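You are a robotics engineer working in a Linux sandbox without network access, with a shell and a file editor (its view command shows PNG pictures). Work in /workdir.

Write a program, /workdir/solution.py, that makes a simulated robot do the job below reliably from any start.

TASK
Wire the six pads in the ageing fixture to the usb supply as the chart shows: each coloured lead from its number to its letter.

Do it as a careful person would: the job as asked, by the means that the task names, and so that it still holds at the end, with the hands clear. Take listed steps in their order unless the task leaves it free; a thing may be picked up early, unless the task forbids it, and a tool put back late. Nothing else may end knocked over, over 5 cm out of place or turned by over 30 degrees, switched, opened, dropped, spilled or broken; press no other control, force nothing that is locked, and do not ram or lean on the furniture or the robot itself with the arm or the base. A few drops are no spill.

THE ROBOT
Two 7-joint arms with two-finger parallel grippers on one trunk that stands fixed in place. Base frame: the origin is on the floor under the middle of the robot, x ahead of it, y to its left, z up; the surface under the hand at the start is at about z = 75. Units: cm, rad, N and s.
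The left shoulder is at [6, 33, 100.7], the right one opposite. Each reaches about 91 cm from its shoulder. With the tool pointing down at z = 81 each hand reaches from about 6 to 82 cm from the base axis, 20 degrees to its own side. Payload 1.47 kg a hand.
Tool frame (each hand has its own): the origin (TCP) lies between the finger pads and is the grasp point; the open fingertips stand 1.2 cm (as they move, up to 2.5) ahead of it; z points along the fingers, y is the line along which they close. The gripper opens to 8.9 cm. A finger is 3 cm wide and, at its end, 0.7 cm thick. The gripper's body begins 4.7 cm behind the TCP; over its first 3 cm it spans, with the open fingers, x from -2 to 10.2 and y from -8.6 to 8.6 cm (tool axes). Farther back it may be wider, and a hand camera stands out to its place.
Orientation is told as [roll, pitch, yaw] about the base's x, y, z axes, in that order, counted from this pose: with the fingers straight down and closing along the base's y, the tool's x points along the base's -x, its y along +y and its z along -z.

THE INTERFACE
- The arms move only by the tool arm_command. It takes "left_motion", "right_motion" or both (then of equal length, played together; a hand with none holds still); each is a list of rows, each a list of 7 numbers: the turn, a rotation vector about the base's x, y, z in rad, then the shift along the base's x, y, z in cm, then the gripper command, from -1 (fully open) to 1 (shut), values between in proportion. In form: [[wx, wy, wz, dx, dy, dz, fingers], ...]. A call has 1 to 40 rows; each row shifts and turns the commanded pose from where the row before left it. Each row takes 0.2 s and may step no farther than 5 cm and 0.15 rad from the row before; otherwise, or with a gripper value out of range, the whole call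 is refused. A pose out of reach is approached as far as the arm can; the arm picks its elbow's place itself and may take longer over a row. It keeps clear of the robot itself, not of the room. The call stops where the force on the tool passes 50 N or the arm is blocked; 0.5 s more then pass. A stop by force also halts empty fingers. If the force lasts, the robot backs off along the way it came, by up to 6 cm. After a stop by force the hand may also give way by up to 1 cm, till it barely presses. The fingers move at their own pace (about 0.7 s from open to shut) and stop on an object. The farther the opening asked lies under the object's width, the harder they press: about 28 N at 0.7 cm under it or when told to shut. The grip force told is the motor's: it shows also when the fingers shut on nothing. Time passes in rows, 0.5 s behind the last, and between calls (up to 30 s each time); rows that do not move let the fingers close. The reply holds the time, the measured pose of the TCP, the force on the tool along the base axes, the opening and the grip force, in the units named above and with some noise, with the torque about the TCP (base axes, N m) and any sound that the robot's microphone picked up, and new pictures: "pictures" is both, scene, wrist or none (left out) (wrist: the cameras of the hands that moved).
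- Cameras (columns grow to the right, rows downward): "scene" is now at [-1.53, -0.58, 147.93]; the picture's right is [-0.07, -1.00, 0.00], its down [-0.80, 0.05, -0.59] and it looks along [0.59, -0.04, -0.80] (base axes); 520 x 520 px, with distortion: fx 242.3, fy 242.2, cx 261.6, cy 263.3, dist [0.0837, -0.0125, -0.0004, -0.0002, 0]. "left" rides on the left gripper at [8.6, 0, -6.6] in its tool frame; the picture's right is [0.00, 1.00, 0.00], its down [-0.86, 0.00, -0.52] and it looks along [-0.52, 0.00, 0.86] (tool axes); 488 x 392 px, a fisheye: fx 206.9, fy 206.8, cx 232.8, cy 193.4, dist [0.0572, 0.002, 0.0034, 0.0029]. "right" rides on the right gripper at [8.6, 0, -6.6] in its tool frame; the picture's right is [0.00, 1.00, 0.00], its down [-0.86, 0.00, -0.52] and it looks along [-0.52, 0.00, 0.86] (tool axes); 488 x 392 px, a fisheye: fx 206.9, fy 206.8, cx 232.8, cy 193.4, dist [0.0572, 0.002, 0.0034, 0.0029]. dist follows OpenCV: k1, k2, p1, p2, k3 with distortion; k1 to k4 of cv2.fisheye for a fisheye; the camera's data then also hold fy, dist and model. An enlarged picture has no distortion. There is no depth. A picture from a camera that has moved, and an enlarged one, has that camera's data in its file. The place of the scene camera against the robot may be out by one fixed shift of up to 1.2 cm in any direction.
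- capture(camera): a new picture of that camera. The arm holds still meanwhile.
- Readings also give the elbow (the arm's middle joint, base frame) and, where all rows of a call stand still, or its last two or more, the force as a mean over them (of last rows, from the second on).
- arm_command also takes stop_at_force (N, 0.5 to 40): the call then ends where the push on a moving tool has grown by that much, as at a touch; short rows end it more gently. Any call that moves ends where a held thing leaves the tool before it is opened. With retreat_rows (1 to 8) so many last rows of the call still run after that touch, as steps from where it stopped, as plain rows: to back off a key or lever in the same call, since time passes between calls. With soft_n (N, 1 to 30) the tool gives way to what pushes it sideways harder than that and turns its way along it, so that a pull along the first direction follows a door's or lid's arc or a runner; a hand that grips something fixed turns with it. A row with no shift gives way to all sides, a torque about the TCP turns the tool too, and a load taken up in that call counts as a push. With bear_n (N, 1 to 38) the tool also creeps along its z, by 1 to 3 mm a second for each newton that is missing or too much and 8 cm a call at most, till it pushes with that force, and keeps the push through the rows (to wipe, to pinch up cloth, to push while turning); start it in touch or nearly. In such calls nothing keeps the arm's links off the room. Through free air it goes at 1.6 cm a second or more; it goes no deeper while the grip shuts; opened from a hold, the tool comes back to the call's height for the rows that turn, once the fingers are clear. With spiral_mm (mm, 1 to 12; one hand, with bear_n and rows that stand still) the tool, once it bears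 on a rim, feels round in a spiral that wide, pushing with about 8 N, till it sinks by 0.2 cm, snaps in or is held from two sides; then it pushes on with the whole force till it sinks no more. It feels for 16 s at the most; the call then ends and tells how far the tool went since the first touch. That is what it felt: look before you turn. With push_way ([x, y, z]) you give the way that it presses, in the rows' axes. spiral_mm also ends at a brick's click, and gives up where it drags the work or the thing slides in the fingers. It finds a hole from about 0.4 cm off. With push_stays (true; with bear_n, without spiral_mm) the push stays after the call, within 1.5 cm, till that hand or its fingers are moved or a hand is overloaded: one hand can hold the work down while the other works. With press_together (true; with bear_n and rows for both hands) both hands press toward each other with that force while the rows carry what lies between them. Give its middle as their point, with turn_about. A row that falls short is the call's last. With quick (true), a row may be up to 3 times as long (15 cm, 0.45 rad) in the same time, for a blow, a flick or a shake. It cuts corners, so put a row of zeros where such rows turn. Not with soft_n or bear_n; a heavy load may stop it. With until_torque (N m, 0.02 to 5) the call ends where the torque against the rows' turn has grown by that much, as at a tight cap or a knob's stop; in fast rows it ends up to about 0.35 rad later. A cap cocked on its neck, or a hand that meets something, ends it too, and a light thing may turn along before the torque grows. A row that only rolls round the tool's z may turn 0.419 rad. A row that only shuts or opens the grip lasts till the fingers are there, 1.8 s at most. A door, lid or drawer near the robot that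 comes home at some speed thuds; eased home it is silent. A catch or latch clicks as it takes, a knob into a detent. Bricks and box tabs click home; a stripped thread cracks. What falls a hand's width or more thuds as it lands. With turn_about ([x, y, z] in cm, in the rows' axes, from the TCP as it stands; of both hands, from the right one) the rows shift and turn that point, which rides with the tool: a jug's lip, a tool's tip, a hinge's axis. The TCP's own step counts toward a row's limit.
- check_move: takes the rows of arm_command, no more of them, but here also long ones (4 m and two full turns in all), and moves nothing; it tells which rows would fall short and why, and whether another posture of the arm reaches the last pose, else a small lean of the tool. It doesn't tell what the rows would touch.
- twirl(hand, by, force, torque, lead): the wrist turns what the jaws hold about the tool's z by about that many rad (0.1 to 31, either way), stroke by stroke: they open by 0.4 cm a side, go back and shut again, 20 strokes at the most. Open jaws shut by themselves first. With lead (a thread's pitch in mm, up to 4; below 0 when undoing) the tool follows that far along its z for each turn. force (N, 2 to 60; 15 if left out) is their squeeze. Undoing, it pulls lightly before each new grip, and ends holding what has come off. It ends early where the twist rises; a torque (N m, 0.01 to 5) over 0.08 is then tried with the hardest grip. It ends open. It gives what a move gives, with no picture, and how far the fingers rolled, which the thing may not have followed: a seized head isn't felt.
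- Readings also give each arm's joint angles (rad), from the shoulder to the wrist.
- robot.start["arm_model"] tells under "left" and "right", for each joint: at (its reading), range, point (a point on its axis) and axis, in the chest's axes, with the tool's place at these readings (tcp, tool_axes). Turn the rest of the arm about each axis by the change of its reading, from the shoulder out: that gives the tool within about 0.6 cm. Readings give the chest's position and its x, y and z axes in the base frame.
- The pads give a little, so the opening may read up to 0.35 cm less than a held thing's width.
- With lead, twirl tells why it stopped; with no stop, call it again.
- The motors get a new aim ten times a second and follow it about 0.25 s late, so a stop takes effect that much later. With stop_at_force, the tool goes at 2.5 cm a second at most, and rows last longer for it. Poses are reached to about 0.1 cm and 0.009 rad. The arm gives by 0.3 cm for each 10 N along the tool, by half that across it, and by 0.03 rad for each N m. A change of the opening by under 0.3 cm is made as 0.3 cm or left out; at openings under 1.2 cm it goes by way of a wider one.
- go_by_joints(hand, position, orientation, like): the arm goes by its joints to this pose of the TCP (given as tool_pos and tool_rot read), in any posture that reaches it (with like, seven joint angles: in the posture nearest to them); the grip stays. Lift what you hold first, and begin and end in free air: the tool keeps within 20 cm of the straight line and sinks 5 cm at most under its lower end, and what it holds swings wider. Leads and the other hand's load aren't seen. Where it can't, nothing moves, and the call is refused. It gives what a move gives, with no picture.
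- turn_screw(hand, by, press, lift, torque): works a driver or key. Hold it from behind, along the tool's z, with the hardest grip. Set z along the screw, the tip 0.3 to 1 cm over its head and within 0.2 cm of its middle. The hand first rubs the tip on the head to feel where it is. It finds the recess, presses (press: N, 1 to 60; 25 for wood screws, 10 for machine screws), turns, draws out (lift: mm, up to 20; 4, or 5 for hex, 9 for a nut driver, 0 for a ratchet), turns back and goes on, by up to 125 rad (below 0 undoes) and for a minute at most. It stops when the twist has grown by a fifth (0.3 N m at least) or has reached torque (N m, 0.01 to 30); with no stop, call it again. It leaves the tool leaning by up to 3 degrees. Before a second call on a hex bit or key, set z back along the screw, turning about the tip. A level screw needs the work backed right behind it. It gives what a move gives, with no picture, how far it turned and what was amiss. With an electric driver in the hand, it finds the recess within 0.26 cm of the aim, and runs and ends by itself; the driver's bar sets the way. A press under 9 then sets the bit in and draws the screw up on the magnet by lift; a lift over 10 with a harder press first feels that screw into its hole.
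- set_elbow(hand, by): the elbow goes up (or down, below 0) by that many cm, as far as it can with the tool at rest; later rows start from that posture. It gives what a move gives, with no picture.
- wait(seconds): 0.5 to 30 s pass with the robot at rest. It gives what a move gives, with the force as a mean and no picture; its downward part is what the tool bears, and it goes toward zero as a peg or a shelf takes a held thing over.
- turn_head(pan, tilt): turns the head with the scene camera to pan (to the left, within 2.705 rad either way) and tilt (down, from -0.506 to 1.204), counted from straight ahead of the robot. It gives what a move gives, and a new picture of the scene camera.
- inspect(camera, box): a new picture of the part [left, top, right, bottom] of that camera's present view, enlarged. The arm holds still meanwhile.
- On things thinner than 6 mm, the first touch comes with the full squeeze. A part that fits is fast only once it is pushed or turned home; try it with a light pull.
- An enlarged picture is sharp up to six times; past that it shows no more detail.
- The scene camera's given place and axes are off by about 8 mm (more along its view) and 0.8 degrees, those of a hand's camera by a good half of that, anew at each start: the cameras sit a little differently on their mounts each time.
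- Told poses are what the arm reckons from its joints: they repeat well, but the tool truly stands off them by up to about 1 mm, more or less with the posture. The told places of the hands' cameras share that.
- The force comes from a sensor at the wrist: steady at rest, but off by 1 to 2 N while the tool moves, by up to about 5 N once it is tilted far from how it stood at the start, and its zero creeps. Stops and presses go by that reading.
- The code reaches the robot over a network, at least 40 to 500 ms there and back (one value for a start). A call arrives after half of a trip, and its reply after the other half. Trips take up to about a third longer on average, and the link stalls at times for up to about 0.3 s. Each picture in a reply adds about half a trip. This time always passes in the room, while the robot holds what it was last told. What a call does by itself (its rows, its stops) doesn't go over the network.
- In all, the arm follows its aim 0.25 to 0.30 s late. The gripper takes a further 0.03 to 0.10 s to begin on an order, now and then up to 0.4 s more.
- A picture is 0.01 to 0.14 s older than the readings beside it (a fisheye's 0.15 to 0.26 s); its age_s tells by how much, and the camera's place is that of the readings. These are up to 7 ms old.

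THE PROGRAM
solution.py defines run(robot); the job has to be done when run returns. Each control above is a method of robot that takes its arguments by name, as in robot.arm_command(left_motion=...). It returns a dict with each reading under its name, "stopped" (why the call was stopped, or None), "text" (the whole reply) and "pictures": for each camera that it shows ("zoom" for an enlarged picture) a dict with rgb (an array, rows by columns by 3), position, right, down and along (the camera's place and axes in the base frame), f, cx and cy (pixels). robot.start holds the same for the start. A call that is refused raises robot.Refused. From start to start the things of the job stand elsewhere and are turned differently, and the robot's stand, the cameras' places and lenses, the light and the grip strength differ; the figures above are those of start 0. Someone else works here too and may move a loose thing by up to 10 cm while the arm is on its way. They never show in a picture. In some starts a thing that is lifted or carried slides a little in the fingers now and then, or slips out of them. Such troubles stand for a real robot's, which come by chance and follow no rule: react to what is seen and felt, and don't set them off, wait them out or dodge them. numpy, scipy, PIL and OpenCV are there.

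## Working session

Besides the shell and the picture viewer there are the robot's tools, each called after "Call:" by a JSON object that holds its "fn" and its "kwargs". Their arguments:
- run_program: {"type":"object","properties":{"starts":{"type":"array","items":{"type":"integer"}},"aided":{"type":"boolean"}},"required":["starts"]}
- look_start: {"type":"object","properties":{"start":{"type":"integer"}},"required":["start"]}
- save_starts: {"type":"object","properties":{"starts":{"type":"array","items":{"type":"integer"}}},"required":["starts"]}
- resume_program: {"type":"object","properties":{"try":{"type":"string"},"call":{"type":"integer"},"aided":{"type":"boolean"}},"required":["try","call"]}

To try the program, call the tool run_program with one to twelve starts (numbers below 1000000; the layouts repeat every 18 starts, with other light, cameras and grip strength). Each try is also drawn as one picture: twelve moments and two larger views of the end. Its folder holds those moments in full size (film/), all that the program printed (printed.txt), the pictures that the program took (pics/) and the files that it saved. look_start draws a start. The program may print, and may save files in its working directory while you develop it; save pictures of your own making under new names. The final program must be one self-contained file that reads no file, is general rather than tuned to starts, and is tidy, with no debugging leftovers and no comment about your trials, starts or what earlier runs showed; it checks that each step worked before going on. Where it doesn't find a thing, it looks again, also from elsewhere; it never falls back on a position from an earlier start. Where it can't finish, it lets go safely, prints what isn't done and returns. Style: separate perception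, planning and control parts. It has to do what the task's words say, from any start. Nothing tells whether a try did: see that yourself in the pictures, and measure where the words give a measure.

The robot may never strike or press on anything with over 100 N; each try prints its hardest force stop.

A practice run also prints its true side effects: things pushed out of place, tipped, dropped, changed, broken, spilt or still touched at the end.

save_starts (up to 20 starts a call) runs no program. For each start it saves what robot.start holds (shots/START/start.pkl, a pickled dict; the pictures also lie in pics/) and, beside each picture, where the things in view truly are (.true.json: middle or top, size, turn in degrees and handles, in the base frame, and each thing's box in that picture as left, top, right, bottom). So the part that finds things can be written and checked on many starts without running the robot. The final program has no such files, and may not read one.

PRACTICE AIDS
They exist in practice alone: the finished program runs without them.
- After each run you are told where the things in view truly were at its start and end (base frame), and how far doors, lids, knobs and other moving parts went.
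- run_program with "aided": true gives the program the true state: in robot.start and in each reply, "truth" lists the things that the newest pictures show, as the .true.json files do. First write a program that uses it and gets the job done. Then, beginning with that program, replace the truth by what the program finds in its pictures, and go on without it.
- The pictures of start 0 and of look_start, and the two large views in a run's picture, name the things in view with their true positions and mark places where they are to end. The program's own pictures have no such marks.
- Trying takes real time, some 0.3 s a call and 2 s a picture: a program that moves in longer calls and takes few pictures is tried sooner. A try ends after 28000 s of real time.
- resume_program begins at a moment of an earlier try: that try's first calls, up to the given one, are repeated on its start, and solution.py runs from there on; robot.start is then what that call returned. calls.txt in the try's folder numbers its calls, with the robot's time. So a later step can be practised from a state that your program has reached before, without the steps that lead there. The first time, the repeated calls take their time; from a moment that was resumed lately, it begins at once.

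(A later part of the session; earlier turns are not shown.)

```bash
cd /workdir && cat final.sh build.sh && wc -l src/*.py
```

```text
#!/bin/bash
# builds the final solution.py without debug lines
cd /workdir; cat src/*.py | grep -v '#DBG' > solution.py; python3 -m py_compile solution.py
#!/bin/bash
# usage: build.sh [extra file appended]
cd /workdir; cat src/*.py $1 > solution.py; python3 -m py_compile solution.py
   160 src/10_camera.py
   214 src/20_bench.py
    38 src/25_calib.py
   334 src/30_plugs.py
   557 src/40_plan.py
   172 src/50_control.py
   106 src/60_survey.py
   487 src/70_job.py
  2068 total
```

```bash
cd /workdir && cat src/70_job.py
```

```text
# =============================================================================
# Control: wiring the leads
# =============================================================================

MOST_ACTIONS = 160


class Seating:
    """Pushes a held plug into its socket by feel; tip is where its end is in the tool frame."""

    SEARCH = sorted(product((0, -0.15, 0.15), (0, 0.24, -0.24, 0.48, -0.48, 0.72)),
                    key=lambda spot: np.hypot(spot[0] / 0.08, (spot[1] - 0.03) / 0.26))

    def __init__(self, arm, held, socket):
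        self.arm, self.kind, self.socket = arm, held.plug.kind, socket
        self.tip = held.centre - [self.kind.length / 2 + self.kind.tip_length, 0, 0]
        self.forward = heading(socket.yaw)
        self.rest, self.home, self.presses = arm.force, None, 0

    def place(self):
        """How deep in the slot the plug's end is, how far to its left and over it."""
        pose = self.arm.pose
        return self.socket.offset(pose.position + pose.axes() @ self.tip)

    def aimed(self, before, aside=0.0, up=0.0):
        """The pose that has the plug's end this far before the slot, beside it and over it."""
        return self.socket.shifted(-before * self.forward + aside * across(self.socket.yaw) + (up - 0.03) * UP
                                   - self.socket.axes() @ self.tip)

    def bear(self, push, shift=0.0):
        """Makes the load on the plug a straight push of this size."""
        self.arm.press(push * self.forward + self.arm.force - self.rest, shift)
        log('  bear', push, self.place().round(2), (self.arm.force - self.rest).round(1), self.arm.reading('wrist_torque'), self.arm.opening, self.arm.rig.sounds) #DBG

    def touch_face(self):
        """Finds how far the plug stands out of the fingers, by a touch over the slot."""
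        arm = self.arm
        if not arm.move(self.aimed(1.2, 0, 1.0), step=0.5, stop_at_force=5.0):
            return False
        touched = arm.feel(2.8 * self.forward, 2.5, step=0.15)
        slid = self.place()[0]
        log('  touch %.2f' % slid, touched) #DBG
        self.tip = self.tip + [slid, 0, 0]
        arm.move(arm.pose.shifted(-0.3 * self.forward))
        return touched and slid > -1.0 and -self.tip[0] > FINGER_WIDTH / 2 + self.kind.tip_length - 0.05

    def push_home(self):
        """Pushes harder step by step, rocking the plug if it binds; tells whether it snapped in."""
        arm = self.arm
        for push, rock in ((15, 0), (17, 0), (19, 0), (20, 0), (20, -0.1), (21, 0.18), (22, -0.26), (24, 0)):
            if arm.rig.heard("snap"):
                return True
            if self.place()[0] > self.kind.tip_length + 0.3:
                return False
            if rock:
                arm.rock(rock * across(self.socket.yaw), self.tip)
            self.bear(push)
        return arm.rig.heard("snap") > 0

    def holds_fast(self):
        """Tries the plug with a light pull."""
        depth = self.place()[0]
        self.bear(-2.5)
        return self.place()[0] > depth - 0.2

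    def press_again(self):
        """Takes hold of the seated plug once more, which sets it straight, and pushes it home."""
        arm = self.arm
        self.presses += 1
        arm.set_opening(self.kind.width + 1.5)
        if (arm.move(self.home.withdrawn(12.0).shifted(-5.0 * self.forward), self.home.withdrawn(3.0))
                and arm.move(self.home, step=0.3, stop_at_force=3.0)):
            arm.grip(0.0)
            self.rest = arm.force
            if self.kind.is_gripped(arm.opening):
                for push in (14, 18, 21, 0):
                    self.bear(push)

    def run(self):
        """Tells whether the plug is seated; if not, it is held clear of the socket."""
        arm, jams = self.arm, 0
        if not self.touch_face():
            return False
        arm.rig.heard("snap")
        for aside, up in self.SEARCH:
            arm.settle(self.aimed(0.3, aside, up))
            self.rest = arm.force
            log('  probe', aside, up, self.place().round(2)) #DBG
            self.bear(12, -self.place()[0] * self.forward)
            entered = self.place()[0] > 0.08
            if entered and self.push_home() and self.holds_fast():
                self.home = arm.pose
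                return True
            if entered or (aside, up) == (0, 0.45): arm.rig.enlarge(arm.hand, box_corners(self.socket.position - 1.5 * self.forward, (5, 3, 2))) #DBG
            arm.press(arm.force - self.rest, -(self.place()[0] + 0.3) * self.forward)
            jams += entered
            if arm.opening < 0.5 or jams == 2 or entered and not self.touch_face():
                break
        return False


class Job:
    """Wires the leads one plug at a time, looking at the table anew before each."""

    def __init__(self, rig, bench):
        self.rig, self.bench = rig, bench
        self.tries, self.seatings = defaultdict(list), {}
        self.seam, self.unexplained_pops, self.snags = None, 0, 0

    def table_map(self, views, centre, size, step):
        table = TableMap(views, self.bench.panels, centre, size, step)
        if self.seam:
            table.erase_seam(*self.seam)
        return table

    def overview(self):
        """A map of the table from the head camera; plugs whose sockets show empty count as loose again."""
        bench, panels = self.bench, self.bench.panels
        middle = (panels[0].centre + panels[1].centre) / 2 * [1, 1, 0] + [-17, 0, TABLE_Z]
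        views = [self.rig.enlarge("scene", box_corners(middle + [0, y, 0], (38, 48, 0))) for y in (-23, 23)]
        out = {(colour, kind) for colour, kind in bench.seated
               if any(bench.wiring[colour, kind] in find_slots(view, panels[kind is SMALL], 0.5) for view in views)}
        for colour, kind in out: log('  OUT', colour, kind.name) #DBG
        bench.seated -= out
        self.unexplained_pops += self.rig.heard("pop") - len(out)
        self.seam = self.seam or self.table_map(views, middle, (42, 110), 0.08).find_seam(panels[0].yaw)
        return self.table_map(views, middle, (42, 110), 0.08)

    def plugs_in(self, table, colour, kinds):
        tried = [action.plug.centre for kind in kinds for action in self.tries[colour, kind]
                 if isinstance(action, Grip) and not action.felt]
        return table.plugs(colour, kinds, tried)

    def search(self, wanted):
        """Looks along the table with the hands' cameras for plugs that the head camera doesn't see."""
        found = {}
        for hand, pose in search_poses(self.bench):
            if len(found) == len(wanted):
                break
            arm = self.rig.arms[hand]
            arm.move(pose, settle=1)
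            view = self.rig.capture(hand).above(pose.position + pose.axes() @ [FINGER_WIDTH, 0.0, FINGERTIP])
            table = self.table_map([view], pose.position, (44, 44), 0.08)
            arm.park()
            found.update((plug.end, plug) for colour, kind in wanted
                         for plug in self.plugs_in(table, colour, [kind]) if plug.fit > 0.85)
            log('  *search', [describe(p) for p in found.values()]) #DBG
        return list(found.values())

    def find_plugs(self, table):
        """The loose plugs; one that is needed and can't be found gets a stand-in at the end of its cord."""
        bench = self.bench
        plugs = [plug for colour in COLOURS for plug in self.plugs_in(table, colour, bench.loose_kinds(colour))]
        wanted = [end for end in bench.wiring if end not in bench.seated and end not in [plug.end for plug in plugs]
                  and (not plugs or len(bench.loose_kinds(end[0])) == 1)]
        plugs += self.search(wanted)
        twins = [bench.seated_plug(colour, kind.other) for colour, kind in wanted
                 if (colour, kind.other) in bench.seated and (colour, kind) not in [plug.end for plug in plugs]]
        return plugs + list(filter(None, map(table.lost_plug, twins)))

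    def look_closely(self, arm, grip):
        """The grip, planned anew from the hand's own picture; None if there is none."""
        arm.set_opening(grip.opening)
        pose = look_pose(grip, self.bench)
        if not arm.move(pose.shifted([-4, 0, 3]), pose, settle=1):
            return None
        near = grip.plug.centre
        view = self.rig.enlarge(arm.hand, box_corners(near - 2 * heading(grip.plug.yaw), (13, 13, 0)))
        table = self.table_map([view], near, (26, 26), 0.05)
        fits = [table.fit_plug(grip.plug.colour, kind, near) for kind in self.bench.loose_kinds(grip.plug.colour)]
        plug = max(fits, key=lambda plug: plug.score)
        log('  close', [describe(p) for p in fits]) #DBG
        if plug.fit < 0.4:
            return None
        around, tries = Surroundings(table, plug), self.tries[plug.end]
        purpose = MOVE if grip.only_to_move else self.bench.purpose(plug)
        best = plan_grip(around, self.bench, [arm.hand], tries, purpose)
        return best and replace(best, landing=plan_landing(around, best, self.bench, tries),
                                only_to_move=grip.only_to_move)

    def reach_round(self, arm, grip):
        """Brings the open fingers to just over the plug; among other cords they come in shut."""
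        hover = grip.hover()
        landing = grip.landing or hover
        arm.set_opening(0.0 if grip.landing else grip.opening)
        if not arm.move(landing.withdrawn(5.0), landing.withdrawn(1.5 if grip.landing else 0.5), step=3.0):
            return False
        if grip.landing:
            arm.feel(landing.position - arm.pose.position, 2.5, step=0.25)
            show(arm, '  landed %.2f' % (arm.pose.position[2] - landing.position[2])) #DBG
            hover = hover.shifted(max(arm.pose.position[2] - landing.position[2], 0.0) * UP)
            if not arm.move(hover, step=0.3, stop_at_force=3.0):
                show(arm, '  entry failed') #DBG
                return False
            arm.grip(grip.opening)
        arm.settle(hover.withdrawn(0.0 if grip.landing else 0.4))
        return True

    def take(self, arm, grip):
        """Lowers the fingers round the plug and shuts them; gives the width of what they hold."""
        if not self.reach_round(arm, grip):
            return 0.0
        onto_table = grip.pose.roll != 0
        pose = grip.pose.withdrawn(-0.15 * onto_table)
        if grip.entry.any():
            arm.feel(pose.position + grip.entry - arm.pose.position, 2.5, step=0.2)
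            show(arm, '  entered %.2f' % (arm.pose.position[2] - grip.pose.position[2])) #DBG
            rise = max(arm.pose.position[2] - grip.pose.position[2], 0.0) + 0.1 * onto_table
            if not arm.move(grip.pose.shifted(rise * UP), step=0.25, stop_at_force=4.0):
                show(arm, '  slide failed') #DBG
                return 0.0
        arm.feel(pose.position - arm.pose.position, 2.5, step=0.2)
        show(arm, '  down %.2f' % (arm.pose.position[2] - grip.pose.position[2])) #DBG
        if arm.pose.position[2] > grip.pose.position[2] + 0.55 and self.has_room(arm):
            arm.move(arm.pose.withdrawn(0.3))
            arm.grip(grip.opening + 1.6)
            arm.feel(pose.position - arm.pose.position, 2.5, step=0.2)
            show(arm, '  *wider %.2f' % (arm.pose.position[2] - grip.pose.position[2])) #DBG
        if arm.pose.position[2] > grip.pose.position[2] + 0.4:
            arm.move(arm.pose.withdrawn(0.12))
        arm.grip(0.0)
        show(arm, '  grip') #DBG
        if arm.opening > grip.plug.kind.width + 0.14 and not onto_table:
            arm.grip(arm.opening + 0.7)
            arm.settle(arm.pose.withdrawn(0.25))
            arm.grip(0.0)
            show(arm, '  high') #DBG
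        return arm.opening

    def has_room(self, arm):
        """Whether the hand is far enough from the boxes to spread its fingers."""
        return self.bench.gap(arm.pose.position) > ROOM + 1.5

    def slacken(self, arm):
        """Gives way to a taut cord; one that is drawn round the fingers would cling to them."""
        last = np.inf
        for _ in range(6):
            tension = np.linalg.norm(arm.load[:2])
            pose = arm.pose.shifted(1.5 * arm.load * [1, 1, 0] / max(tension, 1.0))
            if not (1.2 < tension < last - 0.1 and self.bench.is_clear(pose)):
                break
            arm.move(pose, step=0.75, settle=2)
            log('  *slack%.1f>%.1f' % (tension, np.linalg.norm(arm.load[:2]))) #DBG
            last = tension

    def let_go(self, arm):
        """Opens and draws back; away from the boxes the fingers spread, so that nothing stays wedged in them."""
        if arm.fingers > 0:
            arm.grip(max(arm.opening + 0.7, 1.3))
        if self.has_room(arm):
            arm.move(arm.pose.withdrawn(0.9))
            self.slacken(arm)
            arm.grip(4.6)
        for _ in range(2):
            arm.move(arm.pose.withdrawn(3.0), step=1.0, settle=1)
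            self.slacken(arm)

    def carry(self, arm, poses):
        """Carries the held lead through the poses, giving way to a snag; tells whether it got there."""
        least = min(arm.opening - 0.2, 0.5)
        for pose in poses:
            arrived = arm.move(pose, step=0.5, stop_at_force=3.5)
            if not arrived: log('  *stop%.1f' % np.linalg.norm(arm.load)) #DBG
            if not arrived and arm.opening > least and np.linalg.norm(arm.load) < 1.5 + 0.5 * self.snags:
                arrived = arm.move(pose, step=0.25, stop_at_force=3.5)
            show(arm, '  carried') #DBG
            if not arrived:
                self.snags += 1
                self.slacken(arm)
            if not arrived or arm.opening < least:
                return False
        return True

    def lay_down(self, arm, held, table):
        """Lays the held plug on a free spot, or failing that on the table below."""
        goal = plan_laying(arm.hand, arm.pose, held, table, self.bench)
        if goal is None or not self.carry(arm, carry_path(arm.pose, goal, self.bench)):
            here = carry_path(arm.pose, arm.pose, self.bench)[0]
            goal = replace(here, position=here.position * [1, 1, 0] + (TABLE_Z + FINGERTIP) * UP)
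        if arm.opening > 0.5:
            arm.move(goal.shifted(1.2 * UP), step=0.5, stop_at_force=3.0)
            arm.feel((goal.position[2] - arm.pose.position[2]) * UP, 2.5, step=0.2)
        show(arm, '  laid') #DBG

    def sweep(self, arm, sweep):
        """Brings the shut fingertips straight down behind a plug and draws it out from the box."""
        arm.set_opening(0.0)
        if (arm.move(sweep.pose.withdrawn(12.0).shifted(2.0 * UP), sweep.pose.withdrawn(6.0).shifted(3.0 * UP))
                and arm.move(sweep.pose.shifted(2.0 * UP), step=0.5, stop_at_force=4.0)):
            arm.settle(sweep.pose.shifted(1.3 * UP))
            arm.feel(-1.5 * UP, 2.5, step=0.2)
            show(arm, '  down %.2f' % (arm.pose.position[2] - sweep.pose.position[2])) #DBG
            if arm.pose.position[2] < sweep.pose.position[2] + 0.6:
                arm.move(arm.pose.shifted(sweep.way), step=0.3, stop_at_force=8.0)
                show(arm, '  swept') #DBG
                arm.move(arm.pose.shifted(0.6 * self.bench.forward))
        arm.move(arm.pose.shifted(2.0 * UP), arm.pose.withdrawn(8.0), step=1.5)

    def pull(self, arm, pull):
        """Grips a cord and draws its plug along the table."""
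        arm.set_opening(CORD + 1.4)
        if arm.move(pull.pose.withdrawn(12.0).shifted([-3, 0, 0]), pull.pose.withdrawn(6.0), pull.pose.withdrawn(2.0)):
            arm.settle(pull.pose.withdrawn(0.9))
            arm.feel(-1.05 * UP, 2.5, step=0.2)
            show(arm, '  down %.2f' % (arm.pose.position[2] - pull.pose.position[2])) #DBG
            arm.grip(0.0)
            show(arm, '  grip') #DBG
            if abs(arm.opening - CORD) < 0.16:
                self.carry(arm, [arm.pose.withdrawn(0.6), pull.via, pull.goal])
        self.let_go(arm)

    def hand_over(self, giver, held, square):
        """Passes a plug to the other hand in the air; gives that hand's hold, or None."""
        taker = self.rig.arms[OTHER[giver.hand]]
        offer, take, taken = plan_handover(giver.hand, held, square, self.bench)
        upright = replace(offer, roll=0.0)
        way = carry_path(giver.pose, upright, self.bench)[:2] if giver.pose.position[2] < CARRY_Z + 1.0 else []
        if not self.carry(giver, way + [upright]):
            return None
        giver.settle(offer)
        taker.set_opening(3.6)
        if taker.move(take.withdrawn(15.0), take.withdrawn(5.0)) and taker.move(take, step=0.3, stop_at_force=3.0):
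            taker.settle(take)
            taker.grip(0.0)
        show(taker, '  *passed') #DBG
        passed = held.plug.kind.is_gripped(taker.opening)
        leaving, staying = (giver, taker) if passed else (taker, giver)
        leaving.grip(3.0)
        leaving.move(leaving.pose.withdrawn(12.0), step=1.5)
        leaving.park()
        staying.move(replace(staying.pose, roll=0.0), step=1.0)
        return taken if passed else None

    def square_up(self, arm, held):
        """Passes a plug to and fro till the hand at its back has it square; gives the hand, its hold and success."""
        kind, doubted = held.plug.kind, self.bench.jams[held.plug.end] > 1
        for turn in range(4):
            square = kind.is_square(arm.opening) and not (doubted and turn == 0)
            if square and not held.flipped:
                return arm, held, True
            taken = turn < 3 and self.hand_over(arm, held, square)
            if not taken:
                break
            arm, held = self.rig.arms[OTHER[arm.hand]], taken
        return arm, held, False

    def seat(self, arm, held):
        """Carries the held plug to its socket and pushes it home; tells whether it is seated."""
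        plug, bench = held.plug, self.bench
        seating = Seating(arm, held, bench.socket(*plug.end))
        if not (self.carry(arm, carry_path(arm.pose, seating.aimed(1.2), bench)) and plug.kind.is_square(arm.opening)):
            return False
        if not seating.run():
            bench.jams[plug.end] += 1
            return False
        bench.seated.add(plug.end)
        self.seatings[plug.end], self.snags = seating, 0
        panel = bench.panels[plug.kind is SMALL]
        panel.centre = panel.centre + 0.6 * seating.place()[1] * across(panel.yaw)
        return True

    def lift(self, arm, grip):
        """Lifts a gripped plug; gives the hold, and whether that is sure enough to go on with."""
        plug, taken = grip.plug, arm.pose
        freed = taken.withdrawn(0.3).shifted(grip.escape + 0.15 * np.linalg.norm(grip.escape) * UP)
        lifted = self.carry(arm, [freed, freed.withdrawn(CARRY_Z - freed.position[2])])
        held = Held(plug, (plug.centre - taken.position) @ taken.axes() * [1, 0, 1],
                    np.cos(taken.yaw - plug.yaw) < 0)
        if plug.kind.is_square(arm.opening):
            self.bench.rolled.discard(plug.end)
        elif lifted:
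            self.bench.rolled.add(plug.end)
            held.centre[2] -= (plug.kind.width - plug.kind.height) / 2
        log('  *lifted %.2f' % arm.opening) if not plug.kind.is_square(arm.opening) else 0 #DBG
        return held, lifted and taken.position[2] < grip.pose.position[2] + 0.45

    def deliver(self, arm, grip, table):
        """Takes a gripped plug to its socket, or else to where that will be easier."""
        held, sure = self.lift(arm, grip)
        if sure and grip.purpose == PASS:
            arm, held, sure = self.square_up(arm, held)
        ready = sure and grip.purpose != MOVE and held.plug.kind.is_square(arm.opening)
        if not (ready and self.seat(arm, held)) and arm.opening > 0.5:
            self.lay_down(arm, held, table)
        return arm

    def handle(self, arm, grip, table):
        """Takes hold of a plug and does with it what the grip is for."""
        plug, width = grip.plug, self.take(arm, grip)
        grip.felt = plug.kind.is_gripped(width)
        if grip.felt and grip.purpose == SEAT and width < plug.kind.width - 0.14:
            self.bench.rolled.add(plug.end)
        elif grip.felt:
            arm = self.deliver(arm, grip, table)
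        self.let_go(arm)

    def perform(self, action, planner):
        """Carries out an action, or the better one that a closer look at the plug suggests."""
        if isinstance(action, Grip):
            planned, action = action, self.look_closely(self.rig.arms[action.hand], action)
            if not (action and action.is_easy()):
                better = planner.make_room(cheapest([action, planner.dislodge(planned.plug)]))
                if better is not action or action is None:
                    self.tries[planned.plug.end].append(planned)
                    self.rig.park()
                    if better: log('  plan', describe(better)) #DBG
                    return better and self.perform(better, planner)
            log('  plan', describe(action)) #DBG
        arm = self.rig.arms[action.hand]
        if isinstance(action, Grip):
            self.handle(arm, action, planner.table)
        elif isinstance(action, Pull):
            self.pull(arm, action)
        else:
            self.sweep(arm, action)
        self.tries[action.plug.end].append(action)
        self.rig.park()

    def askew_plugs(self):
        """Looks down on both rows with the hands' cameras for seated plugs that don't stand straight."""
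        bench, askew = self.bench, []
        for hand, kind in (("left", WIDE), ("right", SMALL)):
            arm = self.rig.arms[hand]
            row = sorted((bench.seated_plug(colour, kind) for colour in COLOURS),
                         key=lambda plug: -SIDE[hand] * plug.centre[1])
            arm.set_opening(0.0)
            for plugs in (row[:3], row[3:]):
                pose = checking_pose(hand, plugs, bench)
                arm.move(pose.shifted(-3.0 * bench.forward + 2.0 * UP), pose, settle=2)
                view = self.rig.enlarge(hand, box_corners(plugs[1].centre, (10, 16, 0)))
                table = TableMap([view], bench.panels, plugs[1].centre, (14, 20), 0.04, SOCKET_HEIGHT)
                askew += [plug.end for plug in plugs if table.is_askew(plug)]
            arm.move(pose.shifted(-5.0 * bench.forward + 2.0 * UP))
            arm.park()
        return askew

    def touch_up(self):
        """Presses home again the plugs that stand askew, or all after a stray pop; tells whether there were any."""
        ends = self.bench.wiring if self.unexplained_pops > 0 else self.askew_plugs()
        seatings = [self.seatings[end] for end in ends if self.seatings[end].presses < 2]
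        for seating in seatings:
            log('  *again', [end[0] + end[1].name for end in ends if self.seatings[end] is seating]) #DBG
            seating.press_again()
            self.let_go(seating.arm)
            self.rig.park()
        self.unexplained_pops = 0
        return bool(seatings)

    def run(self):
        bench, idle = self.bench, 0
        for _ in range(MOST_ACTIONS):
            if self.rig.readings['time'] > TIME_CAP: break #DBG
            table = self.overview()
            if len(bench.seated) == len(bench.wiring):
                if not self.touch_up():
                    return
                continue
            planner = Planner(table, self.find_plugs(table), bench, self.tries)
            action = planner.next_action()
            idle = 0 if action else idle + 1
            if idle == 3:
                raise Unfinished("no way was found to get at a plug")
            if action:
                log('%.0f' % self.rig.readings['time'], 'seated', len(bench.seated), 'seen', len(planner.plugs), describe(action)) #DBG
                self.perform(action, planner)
        raise Unfinished("too many tries were needed")

    def missing(self):
        return [f"the {colour} lead's {kind.name} plug" for colour, kind in self.bench.wiring
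                if (colour, kind) not in self.bench.seated]


def run(robot):
    """Surveys the bench and wires the leads; tells what is left if that can't be finished."""
    rig, job = Rig(robot), None
    try:
        rig.park()
        panels, wiring, views = survey(rig)
        job = Job(rig, Bench(calibrate(rig, panels, views), wiring))
        job.run()
        print("All leads are plugged in.")
    except (Unfinished, robot.Refused) as trouble:
        print(f"Not done ({trouble}). Not plugged in:", ", ".join(job.missing()) if job else "all leads")
        for arm in rig.arms.values() if job else ():
            job.let_go(arm)
        rig.park()
    finish(job) #DBG
```

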